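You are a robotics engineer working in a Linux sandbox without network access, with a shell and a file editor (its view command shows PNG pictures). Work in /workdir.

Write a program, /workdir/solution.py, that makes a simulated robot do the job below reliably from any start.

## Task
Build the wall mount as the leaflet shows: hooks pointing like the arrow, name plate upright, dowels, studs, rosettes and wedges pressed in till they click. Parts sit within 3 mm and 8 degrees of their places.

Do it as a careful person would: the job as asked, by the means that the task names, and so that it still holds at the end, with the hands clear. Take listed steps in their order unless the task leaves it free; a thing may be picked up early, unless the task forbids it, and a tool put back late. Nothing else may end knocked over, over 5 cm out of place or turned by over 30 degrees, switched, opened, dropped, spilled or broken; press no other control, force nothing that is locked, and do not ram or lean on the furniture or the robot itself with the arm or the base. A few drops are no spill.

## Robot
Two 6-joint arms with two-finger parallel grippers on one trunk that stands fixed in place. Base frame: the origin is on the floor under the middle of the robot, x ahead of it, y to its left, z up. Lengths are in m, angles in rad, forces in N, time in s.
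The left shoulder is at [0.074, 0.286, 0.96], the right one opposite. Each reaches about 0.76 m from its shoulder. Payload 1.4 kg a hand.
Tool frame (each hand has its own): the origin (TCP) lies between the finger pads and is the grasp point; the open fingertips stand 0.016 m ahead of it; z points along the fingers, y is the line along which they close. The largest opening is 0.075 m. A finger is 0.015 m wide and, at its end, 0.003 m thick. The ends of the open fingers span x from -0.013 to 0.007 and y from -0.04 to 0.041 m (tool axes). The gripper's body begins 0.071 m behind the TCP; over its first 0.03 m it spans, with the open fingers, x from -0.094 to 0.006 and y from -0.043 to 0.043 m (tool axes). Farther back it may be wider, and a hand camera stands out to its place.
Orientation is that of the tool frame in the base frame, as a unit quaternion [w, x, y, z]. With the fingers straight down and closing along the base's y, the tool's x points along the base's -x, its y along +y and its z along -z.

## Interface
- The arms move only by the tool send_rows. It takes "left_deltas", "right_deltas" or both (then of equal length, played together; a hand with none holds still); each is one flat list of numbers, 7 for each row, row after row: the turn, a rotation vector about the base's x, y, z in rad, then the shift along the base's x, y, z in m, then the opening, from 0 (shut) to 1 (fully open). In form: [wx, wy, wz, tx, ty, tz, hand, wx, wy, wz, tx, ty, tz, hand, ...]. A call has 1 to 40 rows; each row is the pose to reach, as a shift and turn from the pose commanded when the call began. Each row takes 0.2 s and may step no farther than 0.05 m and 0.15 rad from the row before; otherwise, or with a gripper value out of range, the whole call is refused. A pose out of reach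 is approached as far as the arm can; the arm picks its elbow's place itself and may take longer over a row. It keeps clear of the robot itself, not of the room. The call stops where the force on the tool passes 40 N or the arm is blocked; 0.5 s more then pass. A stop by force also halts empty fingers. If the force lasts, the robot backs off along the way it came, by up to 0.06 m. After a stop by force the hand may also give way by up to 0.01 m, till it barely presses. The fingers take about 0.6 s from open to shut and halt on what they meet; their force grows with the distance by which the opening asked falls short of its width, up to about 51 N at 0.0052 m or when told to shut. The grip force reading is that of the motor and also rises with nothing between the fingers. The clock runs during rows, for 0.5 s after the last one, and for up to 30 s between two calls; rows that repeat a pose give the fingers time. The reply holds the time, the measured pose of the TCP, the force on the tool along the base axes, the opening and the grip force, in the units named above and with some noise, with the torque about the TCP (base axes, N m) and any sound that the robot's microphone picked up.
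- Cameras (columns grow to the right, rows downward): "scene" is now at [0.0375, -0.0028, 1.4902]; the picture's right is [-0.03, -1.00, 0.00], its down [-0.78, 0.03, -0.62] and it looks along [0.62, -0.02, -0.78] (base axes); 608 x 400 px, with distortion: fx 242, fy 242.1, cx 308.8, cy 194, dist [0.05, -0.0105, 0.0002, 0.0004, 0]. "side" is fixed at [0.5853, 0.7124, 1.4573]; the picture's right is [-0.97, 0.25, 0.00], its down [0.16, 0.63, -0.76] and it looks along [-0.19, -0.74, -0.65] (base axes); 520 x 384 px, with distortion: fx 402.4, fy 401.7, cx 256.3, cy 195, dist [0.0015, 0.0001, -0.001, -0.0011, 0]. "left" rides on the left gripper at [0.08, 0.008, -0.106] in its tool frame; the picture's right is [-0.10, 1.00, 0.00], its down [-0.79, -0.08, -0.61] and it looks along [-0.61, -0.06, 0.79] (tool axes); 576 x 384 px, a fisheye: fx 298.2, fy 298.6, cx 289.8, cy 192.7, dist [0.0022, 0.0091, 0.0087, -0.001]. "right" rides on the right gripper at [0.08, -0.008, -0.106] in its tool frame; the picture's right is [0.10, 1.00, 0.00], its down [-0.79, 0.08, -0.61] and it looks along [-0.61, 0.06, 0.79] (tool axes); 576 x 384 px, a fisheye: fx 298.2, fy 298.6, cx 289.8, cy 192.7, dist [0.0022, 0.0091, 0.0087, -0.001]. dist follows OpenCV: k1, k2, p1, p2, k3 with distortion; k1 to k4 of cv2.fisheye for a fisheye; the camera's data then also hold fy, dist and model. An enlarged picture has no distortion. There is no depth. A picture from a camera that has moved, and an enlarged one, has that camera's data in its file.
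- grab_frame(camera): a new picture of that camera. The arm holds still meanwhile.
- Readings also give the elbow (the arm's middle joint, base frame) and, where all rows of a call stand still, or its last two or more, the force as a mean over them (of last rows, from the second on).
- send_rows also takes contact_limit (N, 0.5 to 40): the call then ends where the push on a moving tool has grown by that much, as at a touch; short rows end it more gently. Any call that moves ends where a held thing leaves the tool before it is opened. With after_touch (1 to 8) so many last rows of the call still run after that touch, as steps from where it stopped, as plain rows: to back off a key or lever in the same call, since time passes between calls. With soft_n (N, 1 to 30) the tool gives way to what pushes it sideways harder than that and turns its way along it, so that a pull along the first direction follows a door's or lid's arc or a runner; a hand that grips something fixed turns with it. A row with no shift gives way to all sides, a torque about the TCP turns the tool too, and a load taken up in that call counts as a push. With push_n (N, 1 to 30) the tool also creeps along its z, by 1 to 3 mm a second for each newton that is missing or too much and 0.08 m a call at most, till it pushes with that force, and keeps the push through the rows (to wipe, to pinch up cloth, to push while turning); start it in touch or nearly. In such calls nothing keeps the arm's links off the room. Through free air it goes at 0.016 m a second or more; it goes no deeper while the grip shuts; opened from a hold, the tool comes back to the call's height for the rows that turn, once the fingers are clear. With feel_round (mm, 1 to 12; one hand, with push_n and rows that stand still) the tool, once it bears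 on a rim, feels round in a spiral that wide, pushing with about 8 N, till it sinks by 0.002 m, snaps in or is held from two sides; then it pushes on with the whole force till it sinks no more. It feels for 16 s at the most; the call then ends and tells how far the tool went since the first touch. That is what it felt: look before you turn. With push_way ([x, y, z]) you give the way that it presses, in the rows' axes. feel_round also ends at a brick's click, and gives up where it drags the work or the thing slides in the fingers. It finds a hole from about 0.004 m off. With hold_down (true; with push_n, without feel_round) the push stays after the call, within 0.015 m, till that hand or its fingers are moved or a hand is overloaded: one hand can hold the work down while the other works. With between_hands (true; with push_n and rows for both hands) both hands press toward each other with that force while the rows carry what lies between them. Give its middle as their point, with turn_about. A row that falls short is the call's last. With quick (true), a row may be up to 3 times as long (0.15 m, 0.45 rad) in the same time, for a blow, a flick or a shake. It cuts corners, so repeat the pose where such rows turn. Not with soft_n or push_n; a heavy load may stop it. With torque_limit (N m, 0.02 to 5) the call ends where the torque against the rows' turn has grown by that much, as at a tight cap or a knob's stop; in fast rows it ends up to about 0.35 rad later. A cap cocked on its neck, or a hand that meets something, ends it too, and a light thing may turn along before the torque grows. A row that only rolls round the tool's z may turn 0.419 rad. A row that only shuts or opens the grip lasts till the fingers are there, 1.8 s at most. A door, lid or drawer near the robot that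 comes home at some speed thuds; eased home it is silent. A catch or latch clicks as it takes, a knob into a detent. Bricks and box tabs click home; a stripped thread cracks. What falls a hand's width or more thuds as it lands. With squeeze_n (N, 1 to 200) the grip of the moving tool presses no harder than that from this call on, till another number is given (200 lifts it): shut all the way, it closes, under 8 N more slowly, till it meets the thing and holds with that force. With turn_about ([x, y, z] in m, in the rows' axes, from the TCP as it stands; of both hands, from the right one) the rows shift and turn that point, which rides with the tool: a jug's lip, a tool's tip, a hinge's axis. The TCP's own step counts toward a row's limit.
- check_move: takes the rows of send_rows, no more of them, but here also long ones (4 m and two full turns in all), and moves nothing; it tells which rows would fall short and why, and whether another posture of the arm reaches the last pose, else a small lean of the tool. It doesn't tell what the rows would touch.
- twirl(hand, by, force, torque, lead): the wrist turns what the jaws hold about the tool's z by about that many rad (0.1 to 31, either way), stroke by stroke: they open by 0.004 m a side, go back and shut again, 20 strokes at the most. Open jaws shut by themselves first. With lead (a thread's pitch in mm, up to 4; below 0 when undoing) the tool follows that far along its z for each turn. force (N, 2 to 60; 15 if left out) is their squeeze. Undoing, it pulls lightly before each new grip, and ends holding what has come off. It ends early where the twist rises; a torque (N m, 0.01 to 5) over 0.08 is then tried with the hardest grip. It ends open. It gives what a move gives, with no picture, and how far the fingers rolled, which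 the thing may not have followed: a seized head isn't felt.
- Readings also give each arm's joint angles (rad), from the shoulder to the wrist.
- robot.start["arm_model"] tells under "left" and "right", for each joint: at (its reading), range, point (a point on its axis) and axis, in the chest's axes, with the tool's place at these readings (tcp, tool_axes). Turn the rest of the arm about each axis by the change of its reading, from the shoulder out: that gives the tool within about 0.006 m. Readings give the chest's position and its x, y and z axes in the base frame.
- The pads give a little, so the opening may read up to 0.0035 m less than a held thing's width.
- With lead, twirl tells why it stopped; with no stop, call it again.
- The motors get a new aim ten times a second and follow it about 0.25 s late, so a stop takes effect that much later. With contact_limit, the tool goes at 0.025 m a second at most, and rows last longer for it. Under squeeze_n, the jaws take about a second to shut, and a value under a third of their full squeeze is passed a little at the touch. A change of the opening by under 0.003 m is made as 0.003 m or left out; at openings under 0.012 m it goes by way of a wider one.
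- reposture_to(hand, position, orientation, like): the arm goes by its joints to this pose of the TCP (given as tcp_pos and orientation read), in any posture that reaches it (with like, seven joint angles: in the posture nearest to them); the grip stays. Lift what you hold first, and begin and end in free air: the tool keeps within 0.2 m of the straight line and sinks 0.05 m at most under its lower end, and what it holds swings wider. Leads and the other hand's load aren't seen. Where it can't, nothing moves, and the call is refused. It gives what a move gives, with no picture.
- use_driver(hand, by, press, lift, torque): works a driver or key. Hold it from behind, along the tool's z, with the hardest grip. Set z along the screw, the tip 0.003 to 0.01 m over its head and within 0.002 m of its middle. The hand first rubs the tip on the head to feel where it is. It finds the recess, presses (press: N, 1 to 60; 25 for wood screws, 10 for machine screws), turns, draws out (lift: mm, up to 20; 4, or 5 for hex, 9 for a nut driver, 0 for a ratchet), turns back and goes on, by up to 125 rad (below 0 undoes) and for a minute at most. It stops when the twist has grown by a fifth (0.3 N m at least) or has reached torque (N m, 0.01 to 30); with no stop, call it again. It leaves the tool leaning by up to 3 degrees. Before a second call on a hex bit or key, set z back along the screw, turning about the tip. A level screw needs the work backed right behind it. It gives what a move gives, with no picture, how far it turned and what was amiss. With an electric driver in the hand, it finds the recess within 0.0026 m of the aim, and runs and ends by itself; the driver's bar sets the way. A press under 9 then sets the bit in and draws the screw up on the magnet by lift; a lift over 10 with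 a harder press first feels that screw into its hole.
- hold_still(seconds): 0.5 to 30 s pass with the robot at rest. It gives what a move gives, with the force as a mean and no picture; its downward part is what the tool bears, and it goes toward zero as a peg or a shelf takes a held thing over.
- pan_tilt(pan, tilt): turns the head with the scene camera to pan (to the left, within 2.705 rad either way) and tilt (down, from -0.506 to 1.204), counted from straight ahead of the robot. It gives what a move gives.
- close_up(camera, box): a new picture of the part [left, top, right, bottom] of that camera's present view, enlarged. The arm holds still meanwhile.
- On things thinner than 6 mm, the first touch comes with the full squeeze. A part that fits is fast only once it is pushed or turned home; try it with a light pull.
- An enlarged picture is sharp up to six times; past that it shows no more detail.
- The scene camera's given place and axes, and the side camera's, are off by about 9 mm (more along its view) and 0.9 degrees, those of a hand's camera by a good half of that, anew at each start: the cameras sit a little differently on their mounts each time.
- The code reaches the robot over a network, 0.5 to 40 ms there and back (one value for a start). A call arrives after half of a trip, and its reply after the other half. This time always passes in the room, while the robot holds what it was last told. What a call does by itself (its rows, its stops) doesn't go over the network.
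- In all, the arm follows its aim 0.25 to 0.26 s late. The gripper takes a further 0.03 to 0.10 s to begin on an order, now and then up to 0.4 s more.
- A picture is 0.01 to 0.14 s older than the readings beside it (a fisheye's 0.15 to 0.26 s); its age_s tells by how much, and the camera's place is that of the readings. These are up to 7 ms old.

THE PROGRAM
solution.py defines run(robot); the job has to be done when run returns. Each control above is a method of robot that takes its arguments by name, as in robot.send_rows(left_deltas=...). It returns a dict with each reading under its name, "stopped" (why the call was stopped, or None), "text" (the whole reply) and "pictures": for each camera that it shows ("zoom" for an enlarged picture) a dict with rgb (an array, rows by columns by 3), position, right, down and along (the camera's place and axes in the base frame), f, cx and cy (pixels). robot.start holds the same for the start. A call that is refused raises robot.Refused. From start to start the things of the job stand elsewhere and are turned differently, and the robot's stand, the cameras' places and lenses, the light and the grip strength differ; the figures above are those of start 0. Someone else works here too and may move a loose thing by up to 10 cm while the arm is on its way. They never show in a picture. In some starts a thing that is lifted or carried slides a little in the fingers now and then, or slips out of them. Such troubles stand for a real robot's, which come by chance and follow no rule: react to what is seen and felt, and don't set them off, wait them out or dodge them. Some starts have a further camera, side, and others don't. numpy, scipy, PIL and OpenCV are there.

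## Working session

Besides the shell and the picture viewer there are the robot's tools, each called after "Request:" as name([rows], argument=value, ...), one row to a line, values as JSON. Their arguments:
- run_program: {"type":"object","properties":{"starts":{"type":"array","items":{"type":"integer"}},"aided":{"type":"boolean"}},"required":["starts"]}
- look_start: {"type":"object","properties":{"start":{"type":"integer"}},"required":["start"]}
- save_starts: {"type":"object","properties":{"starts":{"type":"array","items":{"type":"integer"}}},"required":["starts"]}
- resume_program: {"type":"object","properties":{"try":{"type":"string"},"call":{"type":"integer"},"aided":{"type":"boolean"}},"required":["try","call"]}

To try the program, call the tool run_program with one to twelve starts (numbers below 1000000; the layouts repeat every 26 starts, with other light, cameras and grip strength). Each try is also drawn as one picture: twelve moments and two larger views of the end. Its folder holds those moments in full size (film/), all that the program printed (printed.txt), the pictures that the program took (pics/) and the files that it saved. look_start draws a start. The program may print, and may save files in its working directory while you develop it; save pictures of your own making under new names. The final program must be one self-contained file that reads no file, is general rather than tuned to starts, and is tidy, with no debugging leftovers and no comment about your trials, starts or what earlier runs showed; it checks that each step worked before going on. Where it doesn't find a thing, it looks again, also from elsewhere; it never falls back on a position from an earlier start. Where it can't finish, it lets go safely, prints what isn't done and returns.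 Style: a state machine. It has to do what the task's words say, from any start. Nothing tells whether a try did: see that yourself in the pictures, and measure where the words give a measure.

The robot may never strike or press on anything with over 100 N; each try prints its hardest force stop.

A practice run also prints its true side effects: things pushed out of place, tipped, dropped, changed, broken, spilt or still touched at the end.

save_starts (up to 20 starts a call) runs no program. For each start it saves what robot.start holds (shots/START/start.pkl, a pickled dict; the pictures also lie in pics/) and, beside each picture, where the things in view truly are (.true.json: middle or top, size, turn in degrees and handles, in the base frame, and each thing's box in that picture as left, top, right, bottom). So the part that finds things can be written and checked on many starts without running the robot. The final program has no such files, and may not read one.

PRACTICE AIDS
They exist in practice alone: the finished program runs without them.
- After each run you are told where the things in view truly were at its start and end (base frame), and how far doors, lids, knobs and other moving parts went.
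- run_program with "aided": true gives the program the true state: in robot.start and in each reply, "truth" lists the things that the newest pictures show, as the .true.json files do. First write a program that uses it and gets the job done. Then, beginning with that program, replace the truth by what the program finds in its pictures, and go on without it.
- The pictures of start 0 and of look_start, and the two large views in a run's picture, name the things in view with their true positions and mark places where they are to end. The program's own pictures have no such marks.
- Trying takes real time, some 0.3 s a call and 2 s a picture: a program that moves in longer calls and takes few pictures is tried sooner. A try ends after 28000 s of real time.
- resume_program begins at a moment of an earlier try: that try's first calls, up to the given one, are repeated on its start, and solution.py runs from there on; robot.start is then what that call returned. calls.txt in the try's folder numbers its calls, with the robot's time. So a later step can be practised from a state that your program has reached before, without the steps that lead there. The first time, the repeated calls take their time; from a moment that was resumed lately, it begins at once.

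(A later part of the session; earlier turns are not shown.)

```bash
cd /workdir && cat src/58_planning.py src/60_rig.py
```

```text
# ---------------------------------------------------------------- planning

# From roomy to tight: the play of each open finger, the room at its side in mm, the room below it, and the cost.
ROOMS = ((7 * MM, 4, 2.5 * MM, 0.0), (4.5 * MM, 2, 1.5 * MM, 0.35), (2.5 * MM, 1, 0.7 * MM, 1.1),
         (2 * MM, 0, 0.0, 4.0))
# How unsure it is to put a part down in each of its rests for a new grip; None where that isn't done.
UNSURE = {DOWEL: (0.3, 0.5), BATTEN: (0.2, None, None), PLATE: (0.2, 0.6, None), STUD: (None, 0.8, 0.8),
          ROSETTE: (0.3, 0.3, 0.6, 0.6), HOOK: (0.2, 0.3, 0.3, 0.3, None, None), WEDGE: (0.9, 0.3, None, None)}

Station = namedtuple("Station", "pose tool play place")
Transfer = namedtuple("Transfer", "arm part width retreat source target cost")


class Surroundings:
    """The things that a hand has to keep clear of, and the tool poses at which something has gone wrong."""

    def __init__(self, relief, failures=()):
        self.relief, self.failures = relief, failures
        self.grown = [relief.grown(side) for _, side, _, _ in ROOMS]

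    def room(self, tools, widths, retreats):
        """For each tool pose, the first of ROOMS that it has, also on its way back; len(ROOMS) if none."""
        def clear(chosen, k, points, shares):
            for share in shares:
                poses = (tools[chosen] @ pose(np.outer(retreats[chosen], -EZ * share))).astype(np.float32)
                chosen = chosen[self.grown[k].clearance(apply(poses, points)) > ROOMS[k][2]]
            return chosen

        found = np.full(len(tools), len(ROOMS))
        for width in np.unique(widths):
            chosen = np.flatnonzero((widths == width) & (self.grown[0].clearance(wrist_points(tools)) > 0))
            for k in reversed(range(len(ROOMS))):
                gap = round((width + 2 * ROOMS[k][0]) / MM)
                chosen = clear(chosen, k, finger_points(gap, round(width / MM)), (0, 0.5, 1))
                if k >= 2:
                    chosen = clear(chosen, 0 if k == 2 else k, body_points(gap + (6 if k == 2 else 0)), (0, 1))
                found[chosen] = k
        return found

    def free_spots(self, radius, count):
        """Level spots with that much room around them, roomiest first, as (x, y, z)."""
        heights = self.relief.heights[::2, ::2]
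        level = (cv2.dilate(heights, None) - cv2.erode(heights, None) < MM) & (heights < BOARD + MM)
        x, y = np.moveaxis(np.moveaxis(np.indices(heights.shape), 0, -1) * 2 * MM + Relief.CORNER, -1, 0)
        level &= (x > MAT[0]) & (x < MAT[1]) & (np.abs(y) < MAT[2] + 0.1)
        room = cv2.distanceTransform(level.astype(np.uint8), cv2.DIST_L2, 3) * 2 * MM
        merit = np.where(room > radius, np.minimum(room, radius + 0.02) - 0.04 * np.hypot(x + 0.1, y) + 1, 0)
        spots = []
        while len(spots) < count and merit.max() > 0:
            best = np.unravel_index(merit.argmax(), merit.shape)
            spots.append((x[best], y[best], heights[best]))
            merit[np.hypot(x - x[best], y - y[best]) < 0.06] = 0
        return spots


def strain(arm, tools):
    """The cost of each tool pose for an arm: infinite out of reach, and rising toward the joints' limits."""
    margin = arm.margin(tools)
    return np.where(margin > 0.06, 0.5 * np.maximum(1 - margin / 0.4, 0) ** 2, np.inf)


class Stop:
    """A pose of a part, with what it costs each arm to hold it there in each grip."""

    def __init__(self, kind, grips, T, arms, toll=0.0, place=None, rise=0.02):
        poses = alike(kind, T)
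        self.pose, self.toll, self.place, self.grips = T, toll, place, grips
        up = poses[:, 2, :3]
        level = (np.abs(up @ grips.poses[:, :3, 1].T) < 0.52) & (up @ grips.poses[:, :3, 2].T < -0.4)
        which, self.grip = np.nonzero(level)
        self.poses = poses[which]
        self.tools = self.poses @ grips.poses[self.grip]
        floor = TABLE if place or toll == 0 else apply(T, kind.shape.corners)[:, 2].min()
        self.keep((self.tools[:, 2, :3] @ GRIPPER_CORNERS.T).min(1) + self.tools[:, 2, 3] > floor + 0.7 * MM)
        self.costs = np.array([np.maximum(strain(arm, self.tools), strain(arm, shifted(self.tools, EZ * rise)))
                               for arm in arms]) + 0.3 * (1 - self.tools[:, 2, 2] ** 2) * (2 if place else 1)
        self.rooms = None
        self.tabulate()

    def keep(self, chosen):
        self.grip, self.poses, self.tools = self.grip[chosen], self.poses[chosen], self.tools[chosen]

    def tabulate(self):
        reached = np.isfinite(self.costs).any(0)
        self.keep(reached)
        self.costs = self.costs[:, reached]
        self.rooms = None if self.rooms is None else self.rooms[reached]
        self.table = np.full((len(self.costs), len(self.grips.poses)), np.inf, np.float32)
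        for row, costs in zip(self.table, self.costs):
            np.minimum.at(row, self.grip, costs)

    def check(self, surroundings):
        """Adds what the things around cost; until then, the costs are hopeful."""
        self.rooms = surroundings.room(self.tools, self.grips.widths[self.grip], self.grips.retreats[self.grip])
        self.costs = self.costs + np.array([room[3] for room in ROOMS] + [np.inf])[self.rooms]
        for failure in surroundings.failures if len(self.tools) else ():
            far, turn = apart(self.tools, failure)
            self.costs += 0.8 * np.exp(-(far / 0.01) ** 2 - (turn / 0.25) ** 2)
        self.tabulate()

    def station(self, arm_index, grip):
        best = np.where(self.grip == grip, self.costs[arm_index], np.inf).argmin()
        return Station(self.poses[best], self.tools[best], ROOMS[self.rooms[best]][0], self.place)


def stops_between(kind, grips, arms, surroundings):
    """The poses in which a part may be put down to be taken anew."""
    stops = [Stop(kind, grips, T, arms, 0.4) for T in kind.seats
             if surroundings.relief.clearance(apply(T, kind.shape.skin)) > -MM]
    for rest, toll in zip(kind.rests, UNSURE[kind]):
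        if toll is not None:
            radius = np.linalg.norm(apply(rest.pose, kind.shape.corners)[:, :2], axis=1).max()
            for spot in surroundings.free_spots(min(radius, 0.045) + 8 * MM, 12):
                for yaw in np.arange(0, max(rest.period, 0.1) - 0.01, np.pi / 6):
                    T = flat_pose(*spot, yaw) @ rest.pose
                    if surroundings.grown[0].clearance(apply(T, kind.shape.skin)) > -MM:
                        stops.append(Stop(kind, grips, T, arms, toll))
    return stops


def stops_at(places, grips, arms):
    """The poses in which a part may be let go at these places; short of home, it has to be pressed afterwards."""
    return [Stop(place.kind, grips, shifted(place.pose, EZ * short), arms, short * 120, place,
                 place.travel + 5 * MM - short)
            for place in places for short in np.arange(0, place.travel - 4 * MM if place.clicks else MM, 3 * MM)]


def cheapest_route(start, stops, goals, surroundings, most):
    """The cost and the legs (arm's index, grip, stop, next stop) of the best way to a goal in so many legs at most."""
    weakness, nodes = start.grips.weakness + 1, [start, *stops, *goals]
    tolls = np.array([node.toll for node in nodes], np.float32)
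    tables = np.array([node.table for node in nodes]).reshape(len(nodes), -1)
    while True:
        left = np.where(np.arange(len(nodes)) > len(stops), tolls, np.inf)
        choices = []
        for _ in range(most):
            ahead = np.flatnonzero(np.isfinite(left))
            onward = tables[ahead] + left[ahead, None]
            totals = tables + (onward.min(0, initial=np.inf) + np.tile(weakness, 2)).astype(np.float32)
            choices.append((totals.argmin(1), ahead[onward.argmin(0)] if len(ahead) else None))
            left = np.where(np.arange(len(nodes)) > len(stops), tolls, totals.min(1) + tolls)
        if not np.isfinite(left[0]):
            return np.inf, []
        legs, visited = [], [0]
        for holds, targets in reversed(choices):
            if visited[-1] <= len(stops):
                hold = holds[visited[-1]]
                legs.append((*divmod(hold, len(weakness)), nodes[visited[-1]], nodes[targets[hold]]))
                visited.append(targets[hold])
        unchecked = [k for k in set(visited) if nodes[k].rooms is None]
        if not unchecked:
            return left[0], legs
        for k in unchecked:
            nodes[k].check(surroundings)
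            tables[k] = nodes[k].table.ravel()


def plan_transfer(part, places, arms, surroundings, most):
    """The first leg of the best way to bring a part to one of the places; None if there is no way."""
    kind, grips = part.kind, grips_of(part.kind)
    start = Stop(kind, grips, part.pose, arms)
    start.check(surroundings)
    stops = stops_between(kind, grips, arms, surroundings) if most > 1 and len(start.tools) else []
    cost, legs = cheapest_route(start, stops, stops_at(places, grips, arms), surroundings, most)
    if not legs:
        return None
    log("route", kind.name, cost, [(a, (t.pose[:3, 3] / MM).round().tolist(), round(float(t.pose[2, 2]), 1)) for a, _, _, t in legs])  # dev
    arm, grip, source, target = legs[0]
    return Transfer(arms[arm], part, grips.widths[grip], grips.retreats[grip],
                    source.station(arm, grip), target.station(arm, grip), cost)


def plan_release(transfer, held, places, surroundings):
    """Where to let go of a part that lies in the tool frame at held: at one of the places, else on a free spot."""
    kind, arms = transfer.part.kind, [transfer.arm]
    grips = SimpleNamespace(poses=inverse(held)[None], widths=np.array([transfer.width]),
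                            retreats=np.array([transfer.retreat]))
    for stops in (lambda: stops_at(places, grips, arms), lambda: stops_between(kind, grips, arms, surroundings)):
        stops = [stop for stop in stops() if len(stop.tools)]
        for stop in stops:
            stop.check(surroundings)
        best = min(stops, key=lambda stop: stop.toll + stop.table.min(), default=None)
        if best and len(best.tools):
            return best.station(0, 0)
    return None


def plan_press(part, arms, surroundings):
    """The arm, the gap and the tool's pose with which a fingertip bears on a part at its place; None if none can."""
    top = apply(part.place.pose, EZ * part.kind.shape.corners[:, 2].max())
    top[:2] = apply(part.pose, EZ * part.kind.shape.corners[:, 2].max())[:2]
    gap = 8 * MM if part.kind is WEDGE else 0.0
    tools = []
    for yaw, tilt, lean in itertools.product(np.arange(-150, 151, 15), np.arange(-30, 51, 5), np.arange(-30, 31, 5)):
        T = tool_pose((0, 0, 0), yaw * DEG, tilt * DEG) @ pose(R=rotation(EX * lean * DEG))
        if not gap or abs(yaw) == 90:
            sides = gap / 2 + np.array([0, 3 * MM]) if gap else np.array([-3, 3]) * MM
            corners = apply(T, box_corners((FINGER[0, 1], FINGER_EDGE), sides * np.sign(T[0, 1] + 1e-9), [TIP]))
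            lowness = np.exp((corners[:, 2].min() - corners[:, 2]) / MM)
            tools.append(shifted(T, top - np.average(corners, 0, lowness)))
    tools = np.array(tools)
    costs = np.array([np.maximum(strain(arm, tools), strain(arm, shifted(tools, EZ * 0.02))) for arm in arms])
    costs += 2 * (1 - tools[:, 2, 2] ** 2) + 0.1 * (tools[:, 0, 0] + 1)
    for grown, (_, _, below, toll) in zip(surroundings.grown[:3], ROOMS):
        clear = grown.clearance(apply(tools, finger_points(round(gap / MM), round(gap / MM)))) > below
        clear &= surroundings.grown[0].clearance(apply(tools, body_points(round(gap / MM)))) > below
        if np.isfinite(costs[:, clear]).any():
            arm, best = np.unravel_index(np.where(clear, costs, np.inf).argmin(), costs.shape)
            return arms[arm], gap, tools[best]
    return None
# ---------------------------------------------------------------- the robot's controls

class Trouble(Exception):
    """A step did not go as planned; the message tells what was seen or felt."""


class Rig:
    """Moves the arms and takes pictures, in the work frame."""

    def __init__(self, robot):
        self.robot = robot
        self.arms = [Arm(hand) for hand in HANDS]
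        self.reply = robot.start
        self.head = None
        self.clicked = False
        for arm in self.arms:
            arm.take_readings(robot.start)
            arm.commanded = arm.read

    def call(self, control, **arguments):
        self.reply = getattr(self.robot, control)(**arguments)
        for arm in self.arms:
            if arm.hand + "_tcp_pos" in self.reply:
                arm.take_readings(self.reply)
        sounds = " ".join(line for line in self.reply["text"].splitlines() if line.startswith("heard"))
        self.clicked |= "snap" in sounds or "click" in sounds
        trace(control, arguments, self)  # dev
        return self.reply

    def send(self, arm, poses, opening=None, **options):
        """Runs through commanded poses of the base frame, one a row. Returns why it stopped, or None."""
        arm.opening = arm.opening if opening is None else opening
        for first in range(0, len(poses), 40):
            batch = np.array(poses[first:first + 40])
            steps = difference(batch, arm.commanded)
            rows = np.c_[steps[:, 3:], steps[:, :3], np.full(len(steps), arm.opening)]
            stopped = self.call("send_rows", **{arm.hand + "_deltas": rows.ravel().tolist()}, **options)["stopped"]
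            arm.commanded = batch[-1]
            if stopped or apart(arm.read, arm.commanded)[0] > 4 * MM:
                arm.commanded = arm.read
            if stopped:
                return stopped
        return None

    def follow(self, arm, path, stride=0.04, rest=0, **options):
        """Runs through a list of joint readings, in rows of about that length."""
        poses, last = [], arm.linkage.joints(arm.commanded)
        for q in path:
            fine = arm.linkage.chain(np.linspace(last, q, 9))[2]
            far, turn = apart(fine[1:], fine[:-1])
            count = int(np.ceil(8 * max(far.max() / stride, turn.max() / min(stride * 5, 0.14), 1e-3)))
            poses += list(arm.linkage.chain(np.linspace(last, q, count + 1)[1:])[2])
            last = q
        return self.send(arm, poses + poses[-1:] * rest, **options)

    def glide(self, arm, *poses, stride=0.01, rest=2, **options):
        """Moves the tool through these poses in straight lines. Returns why it stopped, or None."""
        path = [q for A, B in zip((arm.aim, *poses), poses) for q in arm.straight(A, B, stride)]
        return self.follow(arm, path, rest=rest, **options)

    def travel(self, arm, goal, relief, load=None, room=0.015, leaving=()):
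        """Moves the tool through the leaving poses, then over the relief to the goal; load lists what it holds."""
        gap = round(arm.gap / MM)
        cloud = np.vstack([finger_points(gap, gap)[::3], body_points(gap), *([] if load is None else [load])])
        poses = [arm.aim, *leaving]
        for height in np.arange(0.03, 0.32, 0.01):
            ends = arm.raised(poses[-1], height), arm.raised(goal, height)
            tools = arm.pose_at(np.linspace(*arm.joints_for(np.array(ends)), 50))
            if min(relief.clearance(points).min() for points in (apply(tools, cloud), wrist_points(tools))) > room:
                break
        path = [q for A, B in zip(poses, poses[1:]) for q in arm.straight(A, B, 0.01)]
        path += arm.straight(poses[-1], ends[0], 0.02) + [arm.joints_for(ends[0]), arm.joints_for(ends[1])]
        arm.offset = np.zeros(6)
        path += [path[-1]] + arm.straight(ends[1], goal, 0.02)
        stopped = self.follow(arm, path, rest=2)
        if stopped or apart(arm.tool, goal)[0] > 0.012:
            raise Trouble(f"the {arm.hand} hand did not get through: {stopped or 'it fell short'}")

    def park(self, arm, relief):
        if np.abs(arm.q - arm.parked).max() > 0.05:
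            self.travel(arm, arm.pose_at(arm.parked), relief, room=0.03)

    def set_gap(self, arm, gap, **options):
        self.send(arm, [arm.commanded] * 2, opening=min(gap / FULL_GAP, 1.0), **options)

    def picture(self, camera, box=None):
        if box is None:
            return View(self.call("grab_frame", camera=camera)["pictures"][camera])
        return View(self.call("close_up", camera=camera, box=[int(v) for v in box])["pictures"]["zoom"])

    def close_up(self, camera, wide, points, least):
        """An enlarged picture of these points of a wide one, no smaller than so many of its pixels."""
        pixels = wide.project(points)
        low, high = pixels.min(0), pixels.max(0)
        half = np.minimum(np.maximum((high - low) / 2, least / 2), wide.size / 2)
        middle = np.clip((low + high) / 2, half, wide.size - half)
        view = self.picture(camera, np.r_[middle - half, middle + half])
        view.pose = wide.pose
        return view

    def find_tray(self):
        """Sets the work frame by the head camera. Returns whether the tray was found."""
        wide = self.picture("scene")
        wide.pose = inverse(flat_pose(0.52, 0, 0.751)) @ wide.told
        likeness, seen = tray_likeness(wide), wide.pose
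        tries = [flat_pose(x, y, 0, yaw) @ seen for x in np.arange(-0.2, 0.2, 0.02)
                 for y in np.arange(-0.24, 0.25, 0.02) for yaw in np.arange(-3, 4) * 5 * DEG]
        wide.pose = max(tries, key=likeness)
        likeness, seen = tray_likeness(wide), wide.pose
        step, _ = search(lambda x: likeness(nudged(seen, x, np.zeros(3))), np.repeat([0.012, 0.02], 3))
        wide.pose = nudged(seen, step, np.zeros(3))
        locate_camera([wide], TRAY, reaches=(4, 2))
        views = [self.close_up("scene", wide, box_corners(MAT[:2], y, [0]), 60) for y in ((-0.42, 0), (0, 0.42))]
        _, weights = locate_camera(views, TRAY, reaches=(8, 4, 2))
        base = views[0].pose @ inverse(views[0].told)
        wide.pose = base @ wide.told
        self.head = wide
        origin = inverse(base)[:3, 3]
        for arm in self.arms:
            arm.base = inverse(flat_pose(*origin, -yaw_of(base)))
        log("tray", origin, yaw_of(base) / DEG, weights.mean())  # dev
        return weights.mean() > 0.4

    def find_fingers(self, arm):
        """Measures how the hand's camera sits. Returns whether the fingers showed well enough."""
        views, gaps = [self.picture(arm.hand)], [arm.gap]
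        for gap in (0.055, 0.03):
            self.set_gap(arm, gap)
            views.append(self.picture(arm.hand, (190, 125, 390, 258)))
            gaps.append(arm.gap)
        self.set_gap(arm, FULL_GAP)
        for view in views:
            view.pose = inverse(arm.read) @ view.told
        arm.mount, support = find_mount(views, gaps)
        log("mount", arm.hand, difference(arm.mount, inverse(arm.read) @ views[0].told) * 1000, support)  # dev
        return support > 0.45

    def overview(self):
        """A view straight down on the table, joined from enlarged pictures of the head camera."""
        boxes = [box_corners((-0.24, 0.2), (y - 0.165, y + 0.165), [0]) for y in (-0.39, -0.13, 0.13, 0.39)]
        views = [self.close_up("scene", self.head, box, 60) for box in boxes]
        wide = self.picture("scene")
        wide.pose = self.head.pose
        return mosaic([wide] + views, (-0.26, 0.3), (-0.62, 0.62))

    def look(self, arm, things=(), held=(), pressing=False):
        """A picture of the hand's camera, placed by the tray in it, or by the readings where the tray doesn't show.

        Things and held list (shape, pose) pairs that may hide the tray, the latter in the tool frame.
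        """
        view = self.picture(arm.hand)
        expected = arm.tool @ arm.mount
        carried = [(gripper_shape(round(arm.gap / MM)), np.eye(4)), *held]
        known = len(arm.sightings) >= 5
        for rough in (False, True) if known else (True,):
            view.pose = expected
            if rough:
                likeness = tray_likeness(view, [(s, arm.tool @ T) for s, T in carried])
                spread = np.repeat([0.004, 0.015] if known else [0.012, 0.05], 3)
                view.pose = nudged(expected, search(lambda x: likeness(nudged(expected, x)), spread)[0])
            others = [*things, *((s, view.pose @ inverse(arm.mount) @ T) for s, T in carried)]
            information, weights = locate_camera([view], TRAY, others, (8, 4, 2.5), *((0.003, 0.015) if known else ()))
            seen = view.pose @ inverse(arm.mount)
            log("look", arm.hand, rough, len(weights), weights.mean(), short(difference(seen, arm.tool)))  # dev
            if len(weights) > 60 and weights.mean() > 0.45 and (not known or apart(seen, arm.tool)[0] < 0.012):
                if not pressing:
                    if np.trace(np.linalg.inv(information + np.eye(6))[:3, :3]) < (0.7 * MM) ** 2:
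                        arm.learn(seen)
                    arm.offset = difference(seen, arm.pose_at(arm.q))
                return view
            if len(weights) <= 60:
                break
        view.pose = expected
        return view
```

```bash
cd /workdir && cat exp/common.py exp/det.py exp/plan.py exp/all.sh exp/planall.sh; cat lib.py
```

```text
def park_q(arm): return arm.linkage.joints(tool_pose((0.2, 0.47*arm.side, 1.03), 0.4*arm.side, 0))
def go(rig,arm,T,**kw):
    q=arm.joints_for(T); assert arm.margin(T)>0,q
    return rig.follow(arm,[q],**{"rest":2,**kw})
def line(rig,arm,T,n=None,**kw):
    A=arm.pose_at(arm.linkage.joints(arm.commanded));n=n or max(1,int(np.ceil(apart(A,T)[0]/.01)))
    return rig.follow(arm,[arm.joints_for(between(A,T,k/n)) for k in range(1,n+1)],**{"rest":2,**kw})
def setup(robot,hands=(0,1)):
    rig=Rig(robot)
    for arm in rig.arms: rig.follow(arm,[park_q(arm)])
    rig.call('pan_tilt',pan=0.0,tilt=1.0)
    assert rig.find_tray()
    for k in hands:
        arm=rig.arms[k];s=arm.side
        for i,(p,yaw,tilt) in enumerate([((-.1,.1,.17),0,35),((-.08,.12,.15),-80,10),((-.12,0,.16),-30,20),((-.1,.25,.15),60,15),((-.05,.3,.14),0,30)]):
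            T=tool_pose((p[0],p[1]*s,p[2]),yaw*DEG*s,tilt*DEG)
            for back in range(30):
                if arm.margin(T)>.1: break
                T=shifted(T,unit((apply(arm.base,arm.linkage.points[0])-T[:3,3])*(1,1,0))*.01)
            go(rig,arm,T)
            if i==0: rig.find_fingers(arm)
            rig.look(arm)
        rig.follow(arm,[park_q(arm)])
    return rig
def truth(rig,robot):
    B=rig.arms[0].base;return [(t['name'],apply(B,t['centre']),t) for t in rig.reply.get('truth',[])]
KEEP=[]
def keep(tag,view,**kw):
    KEEP.append(dict(tag=tag,rgb=view.rgb,state={k:v for k,v in view.__dict__.items() if k not in('blurs','light')},**kw));pickle.dump(KEEP,open('keep.pkl','wb'))
def inhand(rig,arm,name,G,tag='',sd=(2,2,3)):
    """G: part pose in the tool frame."""
    S=SHAPES[name];g=gripper_shape(round(arm.gap/MM));v=rig.look(arm,held=[(S,G)])
    if v is None: log('no tray');return None,G
    tool=v.pose@inverse(arm.mount);T=tool@G
    z=rig.close_up(arm.hand,v,apply(T,S.middle+(S.corners-S.middle)*1.4),64)
    R=tool[:3,:3];o=np.zeros(3)
    F=np.array([[*R[:,0]*sd[0]*MM,*o],[*R[:,2]*sd[1]*MM,*o],[*o,*R[:,1]*sd[2]*DEG],[*R[:,1]*.7*MM,*o],[*o,*R[:,0]*.5*DEG],[*o,*R[:,2]*.5*DEG]])
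    U,w=fit_pose([z],S,T,F,[(g,tool),(TRAY,np.eye(4))],(3*MM,1.2*MM,.6*MM))
    G2=inverse(tool)@U;keep(tag,z,T=U,tool=tool,name=name,gap=arm.gap)
    log('inhand',tag,short(difference(G2,G)),len(w),w.mean(),'foot',(U[:3,3]*1000).round(1),'axis',(U[:2,2]/DEG).round(1))
    return tool,G2
def standing(rig,arm,name,T,tag=''):
    S=SHAPES[name];v=rig.look(arm);tool=v.pose@inverse(arm.mount)
    F=np.diag([3*MM,3*MM,.2*MM,0,0,5*DEG])[[0,1,2,5]]
    U,w=fit_pose([v],S,T,F,[(gripper_shape(round(arm.gap/MM)),tool),(TRAY,np.eye(4))]);keep(tag,v,T=U,tool=tool,name=name,gap=arm.gap)
    log('standing',tag,short(difference(U,T)),len(w),w.mean());return U,tool
def goto(rig,arm,T,tool,**kw):
    """Moves to T, given that the tool is now truly at tool."""
    off=difference(tool,arm.pose_at(arm.q));return line(rig,arm,nudged(T,-off),**kw)
def pick(rig,arm,name,T,grasp,width):
    G=T@grasp;go(rig,arm,shifted(G,EZ*.09),rest=0);rig.set_gap(arm,width+.014);line(rig,arm,shifted(G,EZ*.025))
    T,tool=standing(rig,arm,name,T,'pre');goto(rig,arm,T@grasp,tool);rig.set_gap(arm,0)
    tool,H=inhand(rig,arm,name,inverse(grasp),'grip');line(rig,arm,shifted(T@grasp,EZ*.1),rest=0);return H
def hover(rig,arm,name,H,goal,height,rounds=2):
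    P=shifted(goal,EZ*height);G=P@inverse(H);go(rig,arm,shifted(G,EZ*.07),rest=0);line(rig,arm,G)
    for k in range(rounds):
        tool,H=inhand(rig,arm,name,H,'hover',(1,1,2));goto(rig,arm,P@inverse(H),tool)
    tool,H=inhand(rig,arm,name,H,'hover',(1,1,2));return tool,H
from lib import *
import os
M=mosaics();ims=[];out={}
if not os.environ.get('V'): log.__globals__['LOG'][0]=open('/dev/null','w')
for s in map(int,sys.argv[1:]) if sys.argv[1:] else M:
    v=M[s]['m'];t0=time.time();Lf=find_leaflet(M[s]['wide']);f=Finder(v,[],[(LEAFLET,Lf)]);t1=time.time()
    for k in (BATTEN,HOOK,PLATE,WEDGE,ROSETTE,STUD,DOWEL): f.find(k,k.count)
    msg=[]
    for n,c,yaw,tilt,t in M[s]['truth']:
        P=[p for p in f.parts if p.kind.name==n];p=min(P,key=lambda p:np.linalg.norm(p.middle-c),default=None)
        if p is None: msg.append(f'{n} none');continue
        e=(p.middle-c)*1000;tl=np.arccos(np.clip(p.pose[2,2],-1,1))/DEG;et=min(abs(tl-tilt),abs(180-tl-tilt) if n=='dowel' else 99)
        if n in('plate','hook') and tilt<45 and abs(wrapped(yaw_of(p.pose)-(yaw+90)*DEG))>4*DEG: msg.append(f'{n} yaw {wrapped(yaw_of(p.pose)-(yaw+90)*DEG)/DEG:.0f}')
        if np.linalg.norm(e)>2.5 or et>4: msg.append(f'{n} e={e.round(0)} tilt {tl:.0f}/{tilt} m{p.merit:.2f}')
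    if os.environ.get('X'):
        n=len(f.parts)
        for k in KINDS: f.find(k,1,.3);msg+=['X %s %.2f'%(p.kind.name,p.merit) for p in f.parts[n:]];f.parts=f.parts[:n]
    print(s,len(f.parts),'%.1f+%.1fs'%(t1-t0,time.time()-t1),' '.join('%s%.2f'%(k.name[0],min([p.merit for p in f.parts if p.kind is k],default=0)) for k in KINDS),msg,flush=True)
    out[s]=[(p.kind.name,p.pose) for p in f.parts]
    im=overlay(v,[(p.kind.shape,p.pose) for p in f.parts]+[(LEAFLET,Lf)],1,[(TRAY,np.eye(4))]);cv2.imwrite(f'/tmp/det{s}.png',im[:,:,::-1])
    pickle.dump(out[s],open(f'/workdir/v/det{s}.pkl','wb'))
from lib import *
import os
M=mosaics();K={k.name:k for k in KINDS}
if not os.environ.get('V'): log.__globals__['LOG'][0]=open('/dev/null','w')
t0=time.time();print({k.name:len(grips_of(k).poses) for k in KINDS},len(finger_points(20,12)),len(body_points(20)),len(GRIPPER_CORNERS),time.time()-t0)
def desc(T): 
    z=T[:3,2];return '%+.0f/%.0f'%(np.arccos(-z[2])/DEG*np.sign(-T[2,0]+1e-9),np.arctan2(-T[0,1],T[1,1])/DEG)
for s in map(int,sys.argv[1:]):
    t0=time.time();parts=[Part(K[n],T) for n,T in pickle.load(open(f'v/det{s}.pkl','rb'))];arms=[Arm(h) for h in HANDS]
    for a in arms: a.base=inverse(flat_pose(*M[s]['c']))
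    fixed=BARE_TRAY.plus([(LEAFLET,find_leaflet(M[s]['wide']))]);fixed.fill(apply(a.base,box_corners((-.2,.172),(-.44,.44),[0])),.125);fixed.fill(box_corners((-1,1),(-1,-.66),[0]),1)
    out=[]
    for stage in STAGES:
        for it in range(20):
            places=[p for p in stage if not any(q.place is p for q in parts)]
            if not places: break
            loose=[p for p in parts if p.kind is stage[0].kind and p.place is None];best=None
            for most in(1,4):
                P=[]
                for p in loose:
                    r=plan_transfer(p,places,arms,Surroundings(fixed.plus(shapes_of([q for q in parts if q is not p]))),most)
                    if r: P.append(r)
                    if r and r.cost<(2.1 if most==1 else 3.6): break
                best=min(P,key=lambda r:r.cost,default=None)
                if best and best.cost<3.6: break
            if best is None:
                for p in loose:
                    st=Stop(p.kind,grips_of(p.kind),p.pose,arms);a=np.isfinite(st.costs).sum(1);d0=[desc(T) for T in st.tools[::len(st.tools)//8+1]];st.check(Surroundings(fixed.plus(shapes_of([q for q in parts if q is not p]))))
                    print('  ',p.kind.name,(p.middle/MM).round(),p.pose[:3,2].round(2),round(yaw_of(p.pose)/DEG),a,np.isfinite(st.costs).sum(1),d0,[desc(T) for T in st.tools[::len(st.tools)//8+1]])
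                out.append('%s:FAIL'%stage[0].kind.name);loose[0].pose=places[0].pose;loose[0].place=places[0];continue
            pl=best.target.place
            out.append('%s%s%s %.1f %s>%s%s'%(best.part.kind.name[0],best.arm.hand[0].upper(),'' if pl else '*',best.cost,desc(best.source.tool),desc(best.target.tool),''.join('!' if q.play<3*MM else '' for q in(best.source,best.target))+('^%.0f'%((best.target.pose[2,3]-pl.pose[2,3])/MM) if pl and pl.kind in(WEDGE,ROSETTE) else '')))
            best.part.pose=pl.pose if pl else best.target.pose;best.part.place=pl
            if pl and pl.clicks and best.target.pose[2,3]>pl.pose[2,3]+1e-4:
                r=plan_press(best.part,arms,Surroundings(fixed.plus(shapes_of([q for q in parts if q is not best.part]))))
                out[-1]+=' press '+(r[0].hand[0]+desc(r[2])+str(r[2][:3,2].round(2)) if r else 'NONE')
    print(s,M[s]['c'][:2].round(2),'%.0fs'%(time.time()-t0),len(out),' | '.join(out),flush=True)
cd /workdir; (./py exp/det.py 0 1 2 3 4 5 6 7 8 9 > /tmp/a.txt & ./py exp/det.py 10 11 12 13 14 15 16 17 18 19 > /tmp/b.txt; wait); cat /tmp/a.txt /tmp/b.txt | cut -c1-330
cd /workdir; (./py exp/plan.py 0 1 2 3 4 5 6 7 8 9 > /tmp/a.txt & ./py exp/plan.py 10 11 12 13 14 15 16 17 18 19 > /tmp/b.txt; wait); python3 - <<'F'
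import re
for l in open('/tmp/a.txt').read().split('\n')+open('/tmp/b.txt').read().split('\n'):
    if not l or l[0]=='{': continue
    m=re.match(r'(.*?s \d+) (.*)',l)
    if l[0]==' ': print(l);continue
    it=m[2].split(' | ')
    print(m[1],' | '.join(x for x in it if x[0]!='w' and('FAIL' in x or float(x.split()[1])>(4.0 if '*' in x else 2.9) or '!' in x)))
F
import glob as _g
for _f in sorted(_g.glob('/workdir/src/*.py')): exec(compile(open(_f).read(),_f,'exec'))
import pickle,json,glob,time,sys
np.set_printoptions(precision=4,suppress=True,linewidth=200)
def loadpic(f):
    p=json.load(open(f[:-4]+'.json')); p={k:(np.array(v) if isinstance(v,list) else v) for k,v in p.items()}
    p['rgb']=cv2.imread(f)[:,:,::-1].copy(); return p
def overlay(view,items,scale=2,others=(),gamma=0.8):
    im=cv2.resize((255*(view.rgb/255.)**gamma).astype('u1'),None,fx=scale,fy=scale,interpolation=cv2.INTER_CUBIC)
    for k,(s,T) in enumerate(items):
        o=outline(view,s,T,[x for j,x in enumerate(items) if j!=k]+list(others))
        for u in view.project(o.points):
            cv2.circle(im,(int((u[0]+.5)*scale*16-8),int((u[1]+.5)*scale*16-8)),12,(255,0,0) if k==0 else (0,255,0),-1,cv2.LINE_AA,4)
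    return im
def show(ims,out='v/a.png',cols=2):
    h=max(i.shape[0] for i in ims);w=max(i.shape[1] for i in ims);M=np.zeros((h*((len(ims)+cols-1)//cols),w*cols,3),'u1')
    for k,i in enumerate(ims): M[(k//cols)*h:(k//cols)*h+i.shape[0],(k%cols)*w:(k%cols)*w+i.shape[1]]=i if i.ndim==3 else i[...,None]
    cv2.imwrite('/workdir/'+out,M[:,:,::-1])
def kept(run):
    L=pickle.load(open(f'/workdir/runs/{run}/keep.pkl','rb'))
    for k in L:
        v=View.__new__(View);v.__dict__.update(k['state']);v.blurs={};k['view']=v
    return L
def asview(d):
    v=View.__new__(View);v.__dict__.update(d);v.blurs={};return v
def mosaics():
    return {s:{**d,'m':asview(d['m']),'wide':asview(d['wide'])} for s,d in pickle.load(open('/workdir/v/mos.pkl','rb')).items()}
```

View /workdir/start0/pics/000_scene.png

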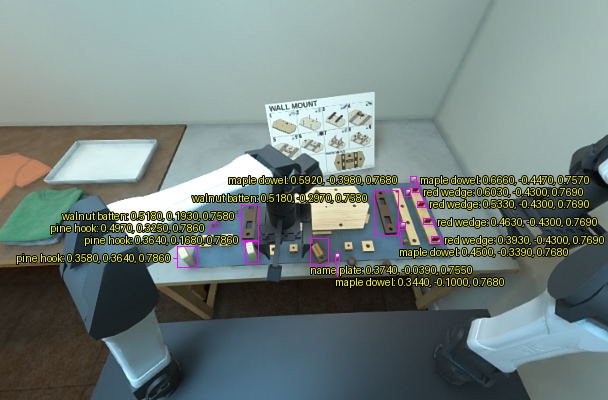

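```bash
cd /workdir && ls runs | tail -8 && cat runs/009*/log.txt | grep -v -E "grab_frame|close_up" | sed -n 20,90p | cut -c1-330
```

```text
004_start18
004_start19
005_start11
006_start11
006_start19
007_start11
008_start11
009_start11
  #21 t29 right 11  at [ -50.8 -300.9  139.2] F [1.7, -0.4, 0.0] gap 74.9/0
drift [-0.6 -0.1 -0.0 | 0.0 0.0 0.0]
look right False 600 0.842 [0.6 1.4 -0.1 | 0.3 -0.1 0.1]
  #23 t32 right 10  at [-338.7 -417.5  278.5] F [1.0, -0.2, -0.9] gap 74.9/0
  #24 t34 right 9  at [-161.1 -232.1  127.4] F [-0.8, -0.5, 1.3] gap 74.9/0
  #25 t36 right 2  at [-161.6 -231.1  126.9] F [0.1, 0.3, -0.2] gap 26.2/0
  #26 t38 right 9  at [-162.3 -231.1   63.2] F [0.1, 0.6, 1.9] gap 26.2/0
drift [-0.2 -0.3 -0.1 | -0.0 -0.0 -0.0]
look right False 1207 0.691 [-0.4 -0.5 0.3 | 0.1 0.1 -0.1]
standing pre [0.0 0.1 0.0 | 0.0 0.0 -0.0] 99 0.572
  #28 t40 right 5  at [-161.7 -231.1   37. ] F [0.9, 0.5, 0.8] gap 26.2/0
  #29 t41 right 2  at [-161.6 -231.1   36.6] F [0.4, 0.3, 0.3] gap 10.3/55
drift [0.0 -0.3 0.4 | -0.0 -0.1 -0.0]
look right False 1131 0.643 [-0.0 -0.4 0.0 | 0.1 0.1 -0.1]
inhand grip [-0.0 0.1 -1.1 | -0.1 -0.3 0.0] 47 0.713 foot [-160.4 -230.9    0.9] axis [-0.2 -0.3]
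  #32 t44 right 11  at [-161.1 -231.1  136.4] F [-0.1, -0.6, -1.8] gap 10.3/55
  #33 t45 right 5  at [-80.4 -75.5 128.3] F [-2.1, -0.9, -0.3] gap 10.3/55
  #34 t48 right 9  at [-80.9 -75.1  59.4] F [0.1, -0.1, 0.2] gap 10.3/56
drift [-0.2 0.2 0.1 | -0.0 0.0 -0.1]
look right False 728 0.711 [0.5 -0.8 -0.3 | -0.2 -0.0 -0.1]
inhand hover [-0.0 -0.0 -0.0 | 0.0 -0.1 -0.0] 47 0.636 foot [-79.2 -75.5  23.4] axis [-0.2  0.1]
  #37 t49 right 3  at [-81.3 -74.9  59.1] F [0.8, -0.2, 0.4] gap 10.3/55
drift [-0.2 0.1 0.1 | 0.0 -0.1 -0.0]
look right False 728 0.71 [0.7 -1.2 -0.3 | -0.2 -0.1 -0.1]
inhand hover [0.0 -0.0 -0.0 | 0.0 -0.0 -0.0] 47 0.638 foot [-79.5 -75.6  23.1] axis [-0.1  0.1]
  #40 t50 right 3  at [-81.1 -75.   59. ] F [0.1, 0.0, 0.5] gap 10.3/55
drift [-0.2 0.1 0.1 | 0.0 -0.0 -0.0]
look right False 729 0.712 [0.5 -1.0 -0.2 | -0.2 -0.1 -0.1]
inhand hover [0.0 -0.0 -0.0 | 0.0 -0.0 -0.0] 47 0.639 foot [-79.5 -75.6  23.1] axis [-0.1  0.1]
  #43 t52 right 5 {'contact_limit': 5} at [-80.8 -74.2  49.4] F [2.0, -0.5, -2.0] gap 10.3/54 stopped in row 2 (right hand): the force on the tool changed by as much as was asked; the commanded pose now lies on the row's line, as far along as the tool got
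stopped in row 2 (right hand): the force on the tool changed by as much as was asked; the commanded pose now lies on the row's line, as far along as the tool got
drift [-0.1 -0.2 -0.0 | -0.0 0.0 -0.1]
look right False 680 0.71 [0.3 -1.6 -0.7 | -0.2 0.1 -0.2]
inhand in5 [-0.1 0.0 0.1 | -0.0 -0.2 0.0] 28 0.619 foot [-79.2 -75.1  12.9] axis [-0.3 -0.1]
  #46 t53 right 4 {'contact_limit': 10} at [-80.4 -75.   46.8] F [0.9, -0.6, -0.2] gap 10.3/55 stopped in row 2 (right hand): the force on the tool changed by as much as was asked; the commanded pose now lies on the row's line, as far along as the tool got
stopped in row 2 (right hand): the force on the tool changed by as much as was asked; the commanded pose now lies on the row's line, as far along as the tool got
drift [-0.3 -0.1 0.0 | -0.0 -0.1 -0.1]
look right False 663 0.7 [0.1 -0.6 -0.2 | -0.2 -0.1 -0.0]
inhand in10 [-0.0 -0.0 -0.0 | 0.0 -0.1 -0.0] 24 0.621 foot [-79.2 -75.1  10.9] axis [-0.1 -0. ]
  #49 t55 right 4 {'contact_limit': 20} at [-81.4 -75.2  39.9] F [-1.6, 0.1, 15.8] gap 10.3/55 heard: snap
heard: snap
drift [0.2 0.0 0.1 | 0.0 0.0 0.0]
look right False 636 0.689 [1.0 -0.5 2.1 | -0.1 -0.3 -0.0]
inhand in20 [0.0 -0.0 -0.0 | 0.0 -0.0 -0.0] 21 0.566 foot [-79.2 -75.2   6.2] axis [-0.2 -0. ]
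  #52 t57 right 4 {'contact_limit': 30} at [-82.1 -76.4  35.8] F [-2.6, -1.4, 28.6] gap 10.3/55
head pan, tilt: [0.0, 1.0]
drift [-0.0 0.1 -0.2 | 0.0 0.0 0.1]
look right False 632 0.692 [2.1 0.9 5.9 | 0.2 -0.8 0.1]
inhand in30 [0.0 0.0 -0.0 | -0.0 0.1 0.0] 21 0.578 foot [-79.2 -75.2   6. ] axis [0.4 0.2]
  #55 t60 right 2  at [-79.8 -75.   42.6] F [-0.7, -0.4, -0.3] gap 26.4/0
  #56 t61 right 3  at [-79.8 -75.   42.6] F [-0.6, -0.2, 0.2] gap 26.4/0
  #57 t63 right 10  at [-80.  -74.9  98.6] F [-0.2, 0.1, -1.2] gap 26.4/0
  #58 t66 right 8  at [  98.6 -276.5  127.2] F [-4.6, 0.7, 0.2] gap 26.4/0
  #59 t66 right 2  at [  99.  -276.   127.7] F [-1.8, 0.2, -1.2] gap 26.4/0
  #60 t69 right 9  at [  99.  -276.4   62.3] F [0.2, 0.8, -0.8] gap 26.4/0
drift [-0.6 0.0 0.1 | 0.1 -0.0 -0.0]
look right False 239 0.776 [-0.5 -0.8 -0.2 | 0.2 -0.3 -0.1]
standing pre [-0.1 -0.3 0.1 | 0.0 0.0 -0.0] 94 0.526
  #62 t70 right 5  at [  99.2 -276.8   37.7] F [-2.6, 0.9, -0.9] gap 26.4/0
  #63 t72 right 2  at [  99.2 -276.8   37.7] F [0.1, -0.6, 1.5] gap 10.3/54
drift [-0.6 -0.3 0.1 | 0.1 -0.1 -0.0]
look right False 238 0.744 [-0.2 -0.5 -0.3 | 0.3 -0.3 -0.0]
inhand grip [1.3 -0.1 0.8 | 0.2 -0.5 -0.1] 59 0.583 foot [ 103.5 -277.1    0.6] axis [-0.5 -0.3]
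  #66 t74 right 10  at [  99.1 -276.6  135.2] F [-0.1, -0.2, -1.2] gap 10.6/55
  #67 t76 right 6  at [ 75.  -77.4 129.1] F [-0.1, 0.1, -0.4] gap 10.6/55
  #68 t78 right 9  at [ 74.  -76.2  58.6] F [-3.5, -0.4, 0.5] gap 10.6/55
drift [-0.5 -0.3 0.3 | 0.0 0.0 -0.1]
look right False 278 0.822 [-0.3 0.3 1.9 | -0.0 -0.2 0.1]
inhand hover [-0.1 0.2 0.1 | -0.2 -0.2 0.1] 66 0.637 foot [ 78.  -74.1  23.6] axis [-0.4 -0.8]
  #71 t80 right 3  at [ 75.9 -76.7  58.9] F [-1.1, -1.1, -0.4] gap 10.6/55
drift [-0.5 -0.1 -0.2 | 0.0 -0.2 -0.0]
```

```bash
cd /workdir && ls runs/009_start11 runs/009_start11/pics | head -30; head -30 runs/009_start11/calls.txt | cut -c1-160; nproc; free -m
```

```text
runs/009_start11:
calls.txt
film
film.png
keep.pkl
log.txt
pics
printed.txt
solution.py

runs/009_start11/pics:
000_left.json
000_left.png
000_right.json
000_right.png
000_scene.json
000_scene.png
000_side.json
000_side.png
005_scene.json
005_scene.png
006_zoom.json
006_zoom.png
007_zoom.json
007_zoom.png
010_right.json
010_right.png
012_zoom.json
012_zoom.png
014_zoom.json
1 3.2 s send_rows
2 5.7 s send_rows
3 6.8 s pan_tilt
4 6.8 s grab_frame
5 8.1 s close_up
6 8.1 s close_up
7 12.0 s send_rows
8 12.0 s grab_frame
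9 13.1 s send_rows
10 13.1 s close_up
11 14.3 s send_rows
12 14.3 s close_up
13 15.6 s send_rows
14 15.9 s grab_frame
15 19.7 s send_rows
16 19.7 s grab_frame
17 22.4 s send_rows
18 22.4 s grab_frame
19 26.2 s send_rows
20 26.2 s grab_frame
21 29.1 s send_rows
22 29.1 s grab_frame
23 31.8 s send_rows
24 34.2 s send_rows
25 35.5 s send_rows
26 37.8 s send_rows
27 37.9 s grab_frame
28 39.5 s send_rows
29 40.7 s send_rows
30 40.7 s grab_frame
2
               total        used        free      shared  buff/cache   available
Mem:            3984         304        3746          13         115        3680
Swap:              0           0           0
```

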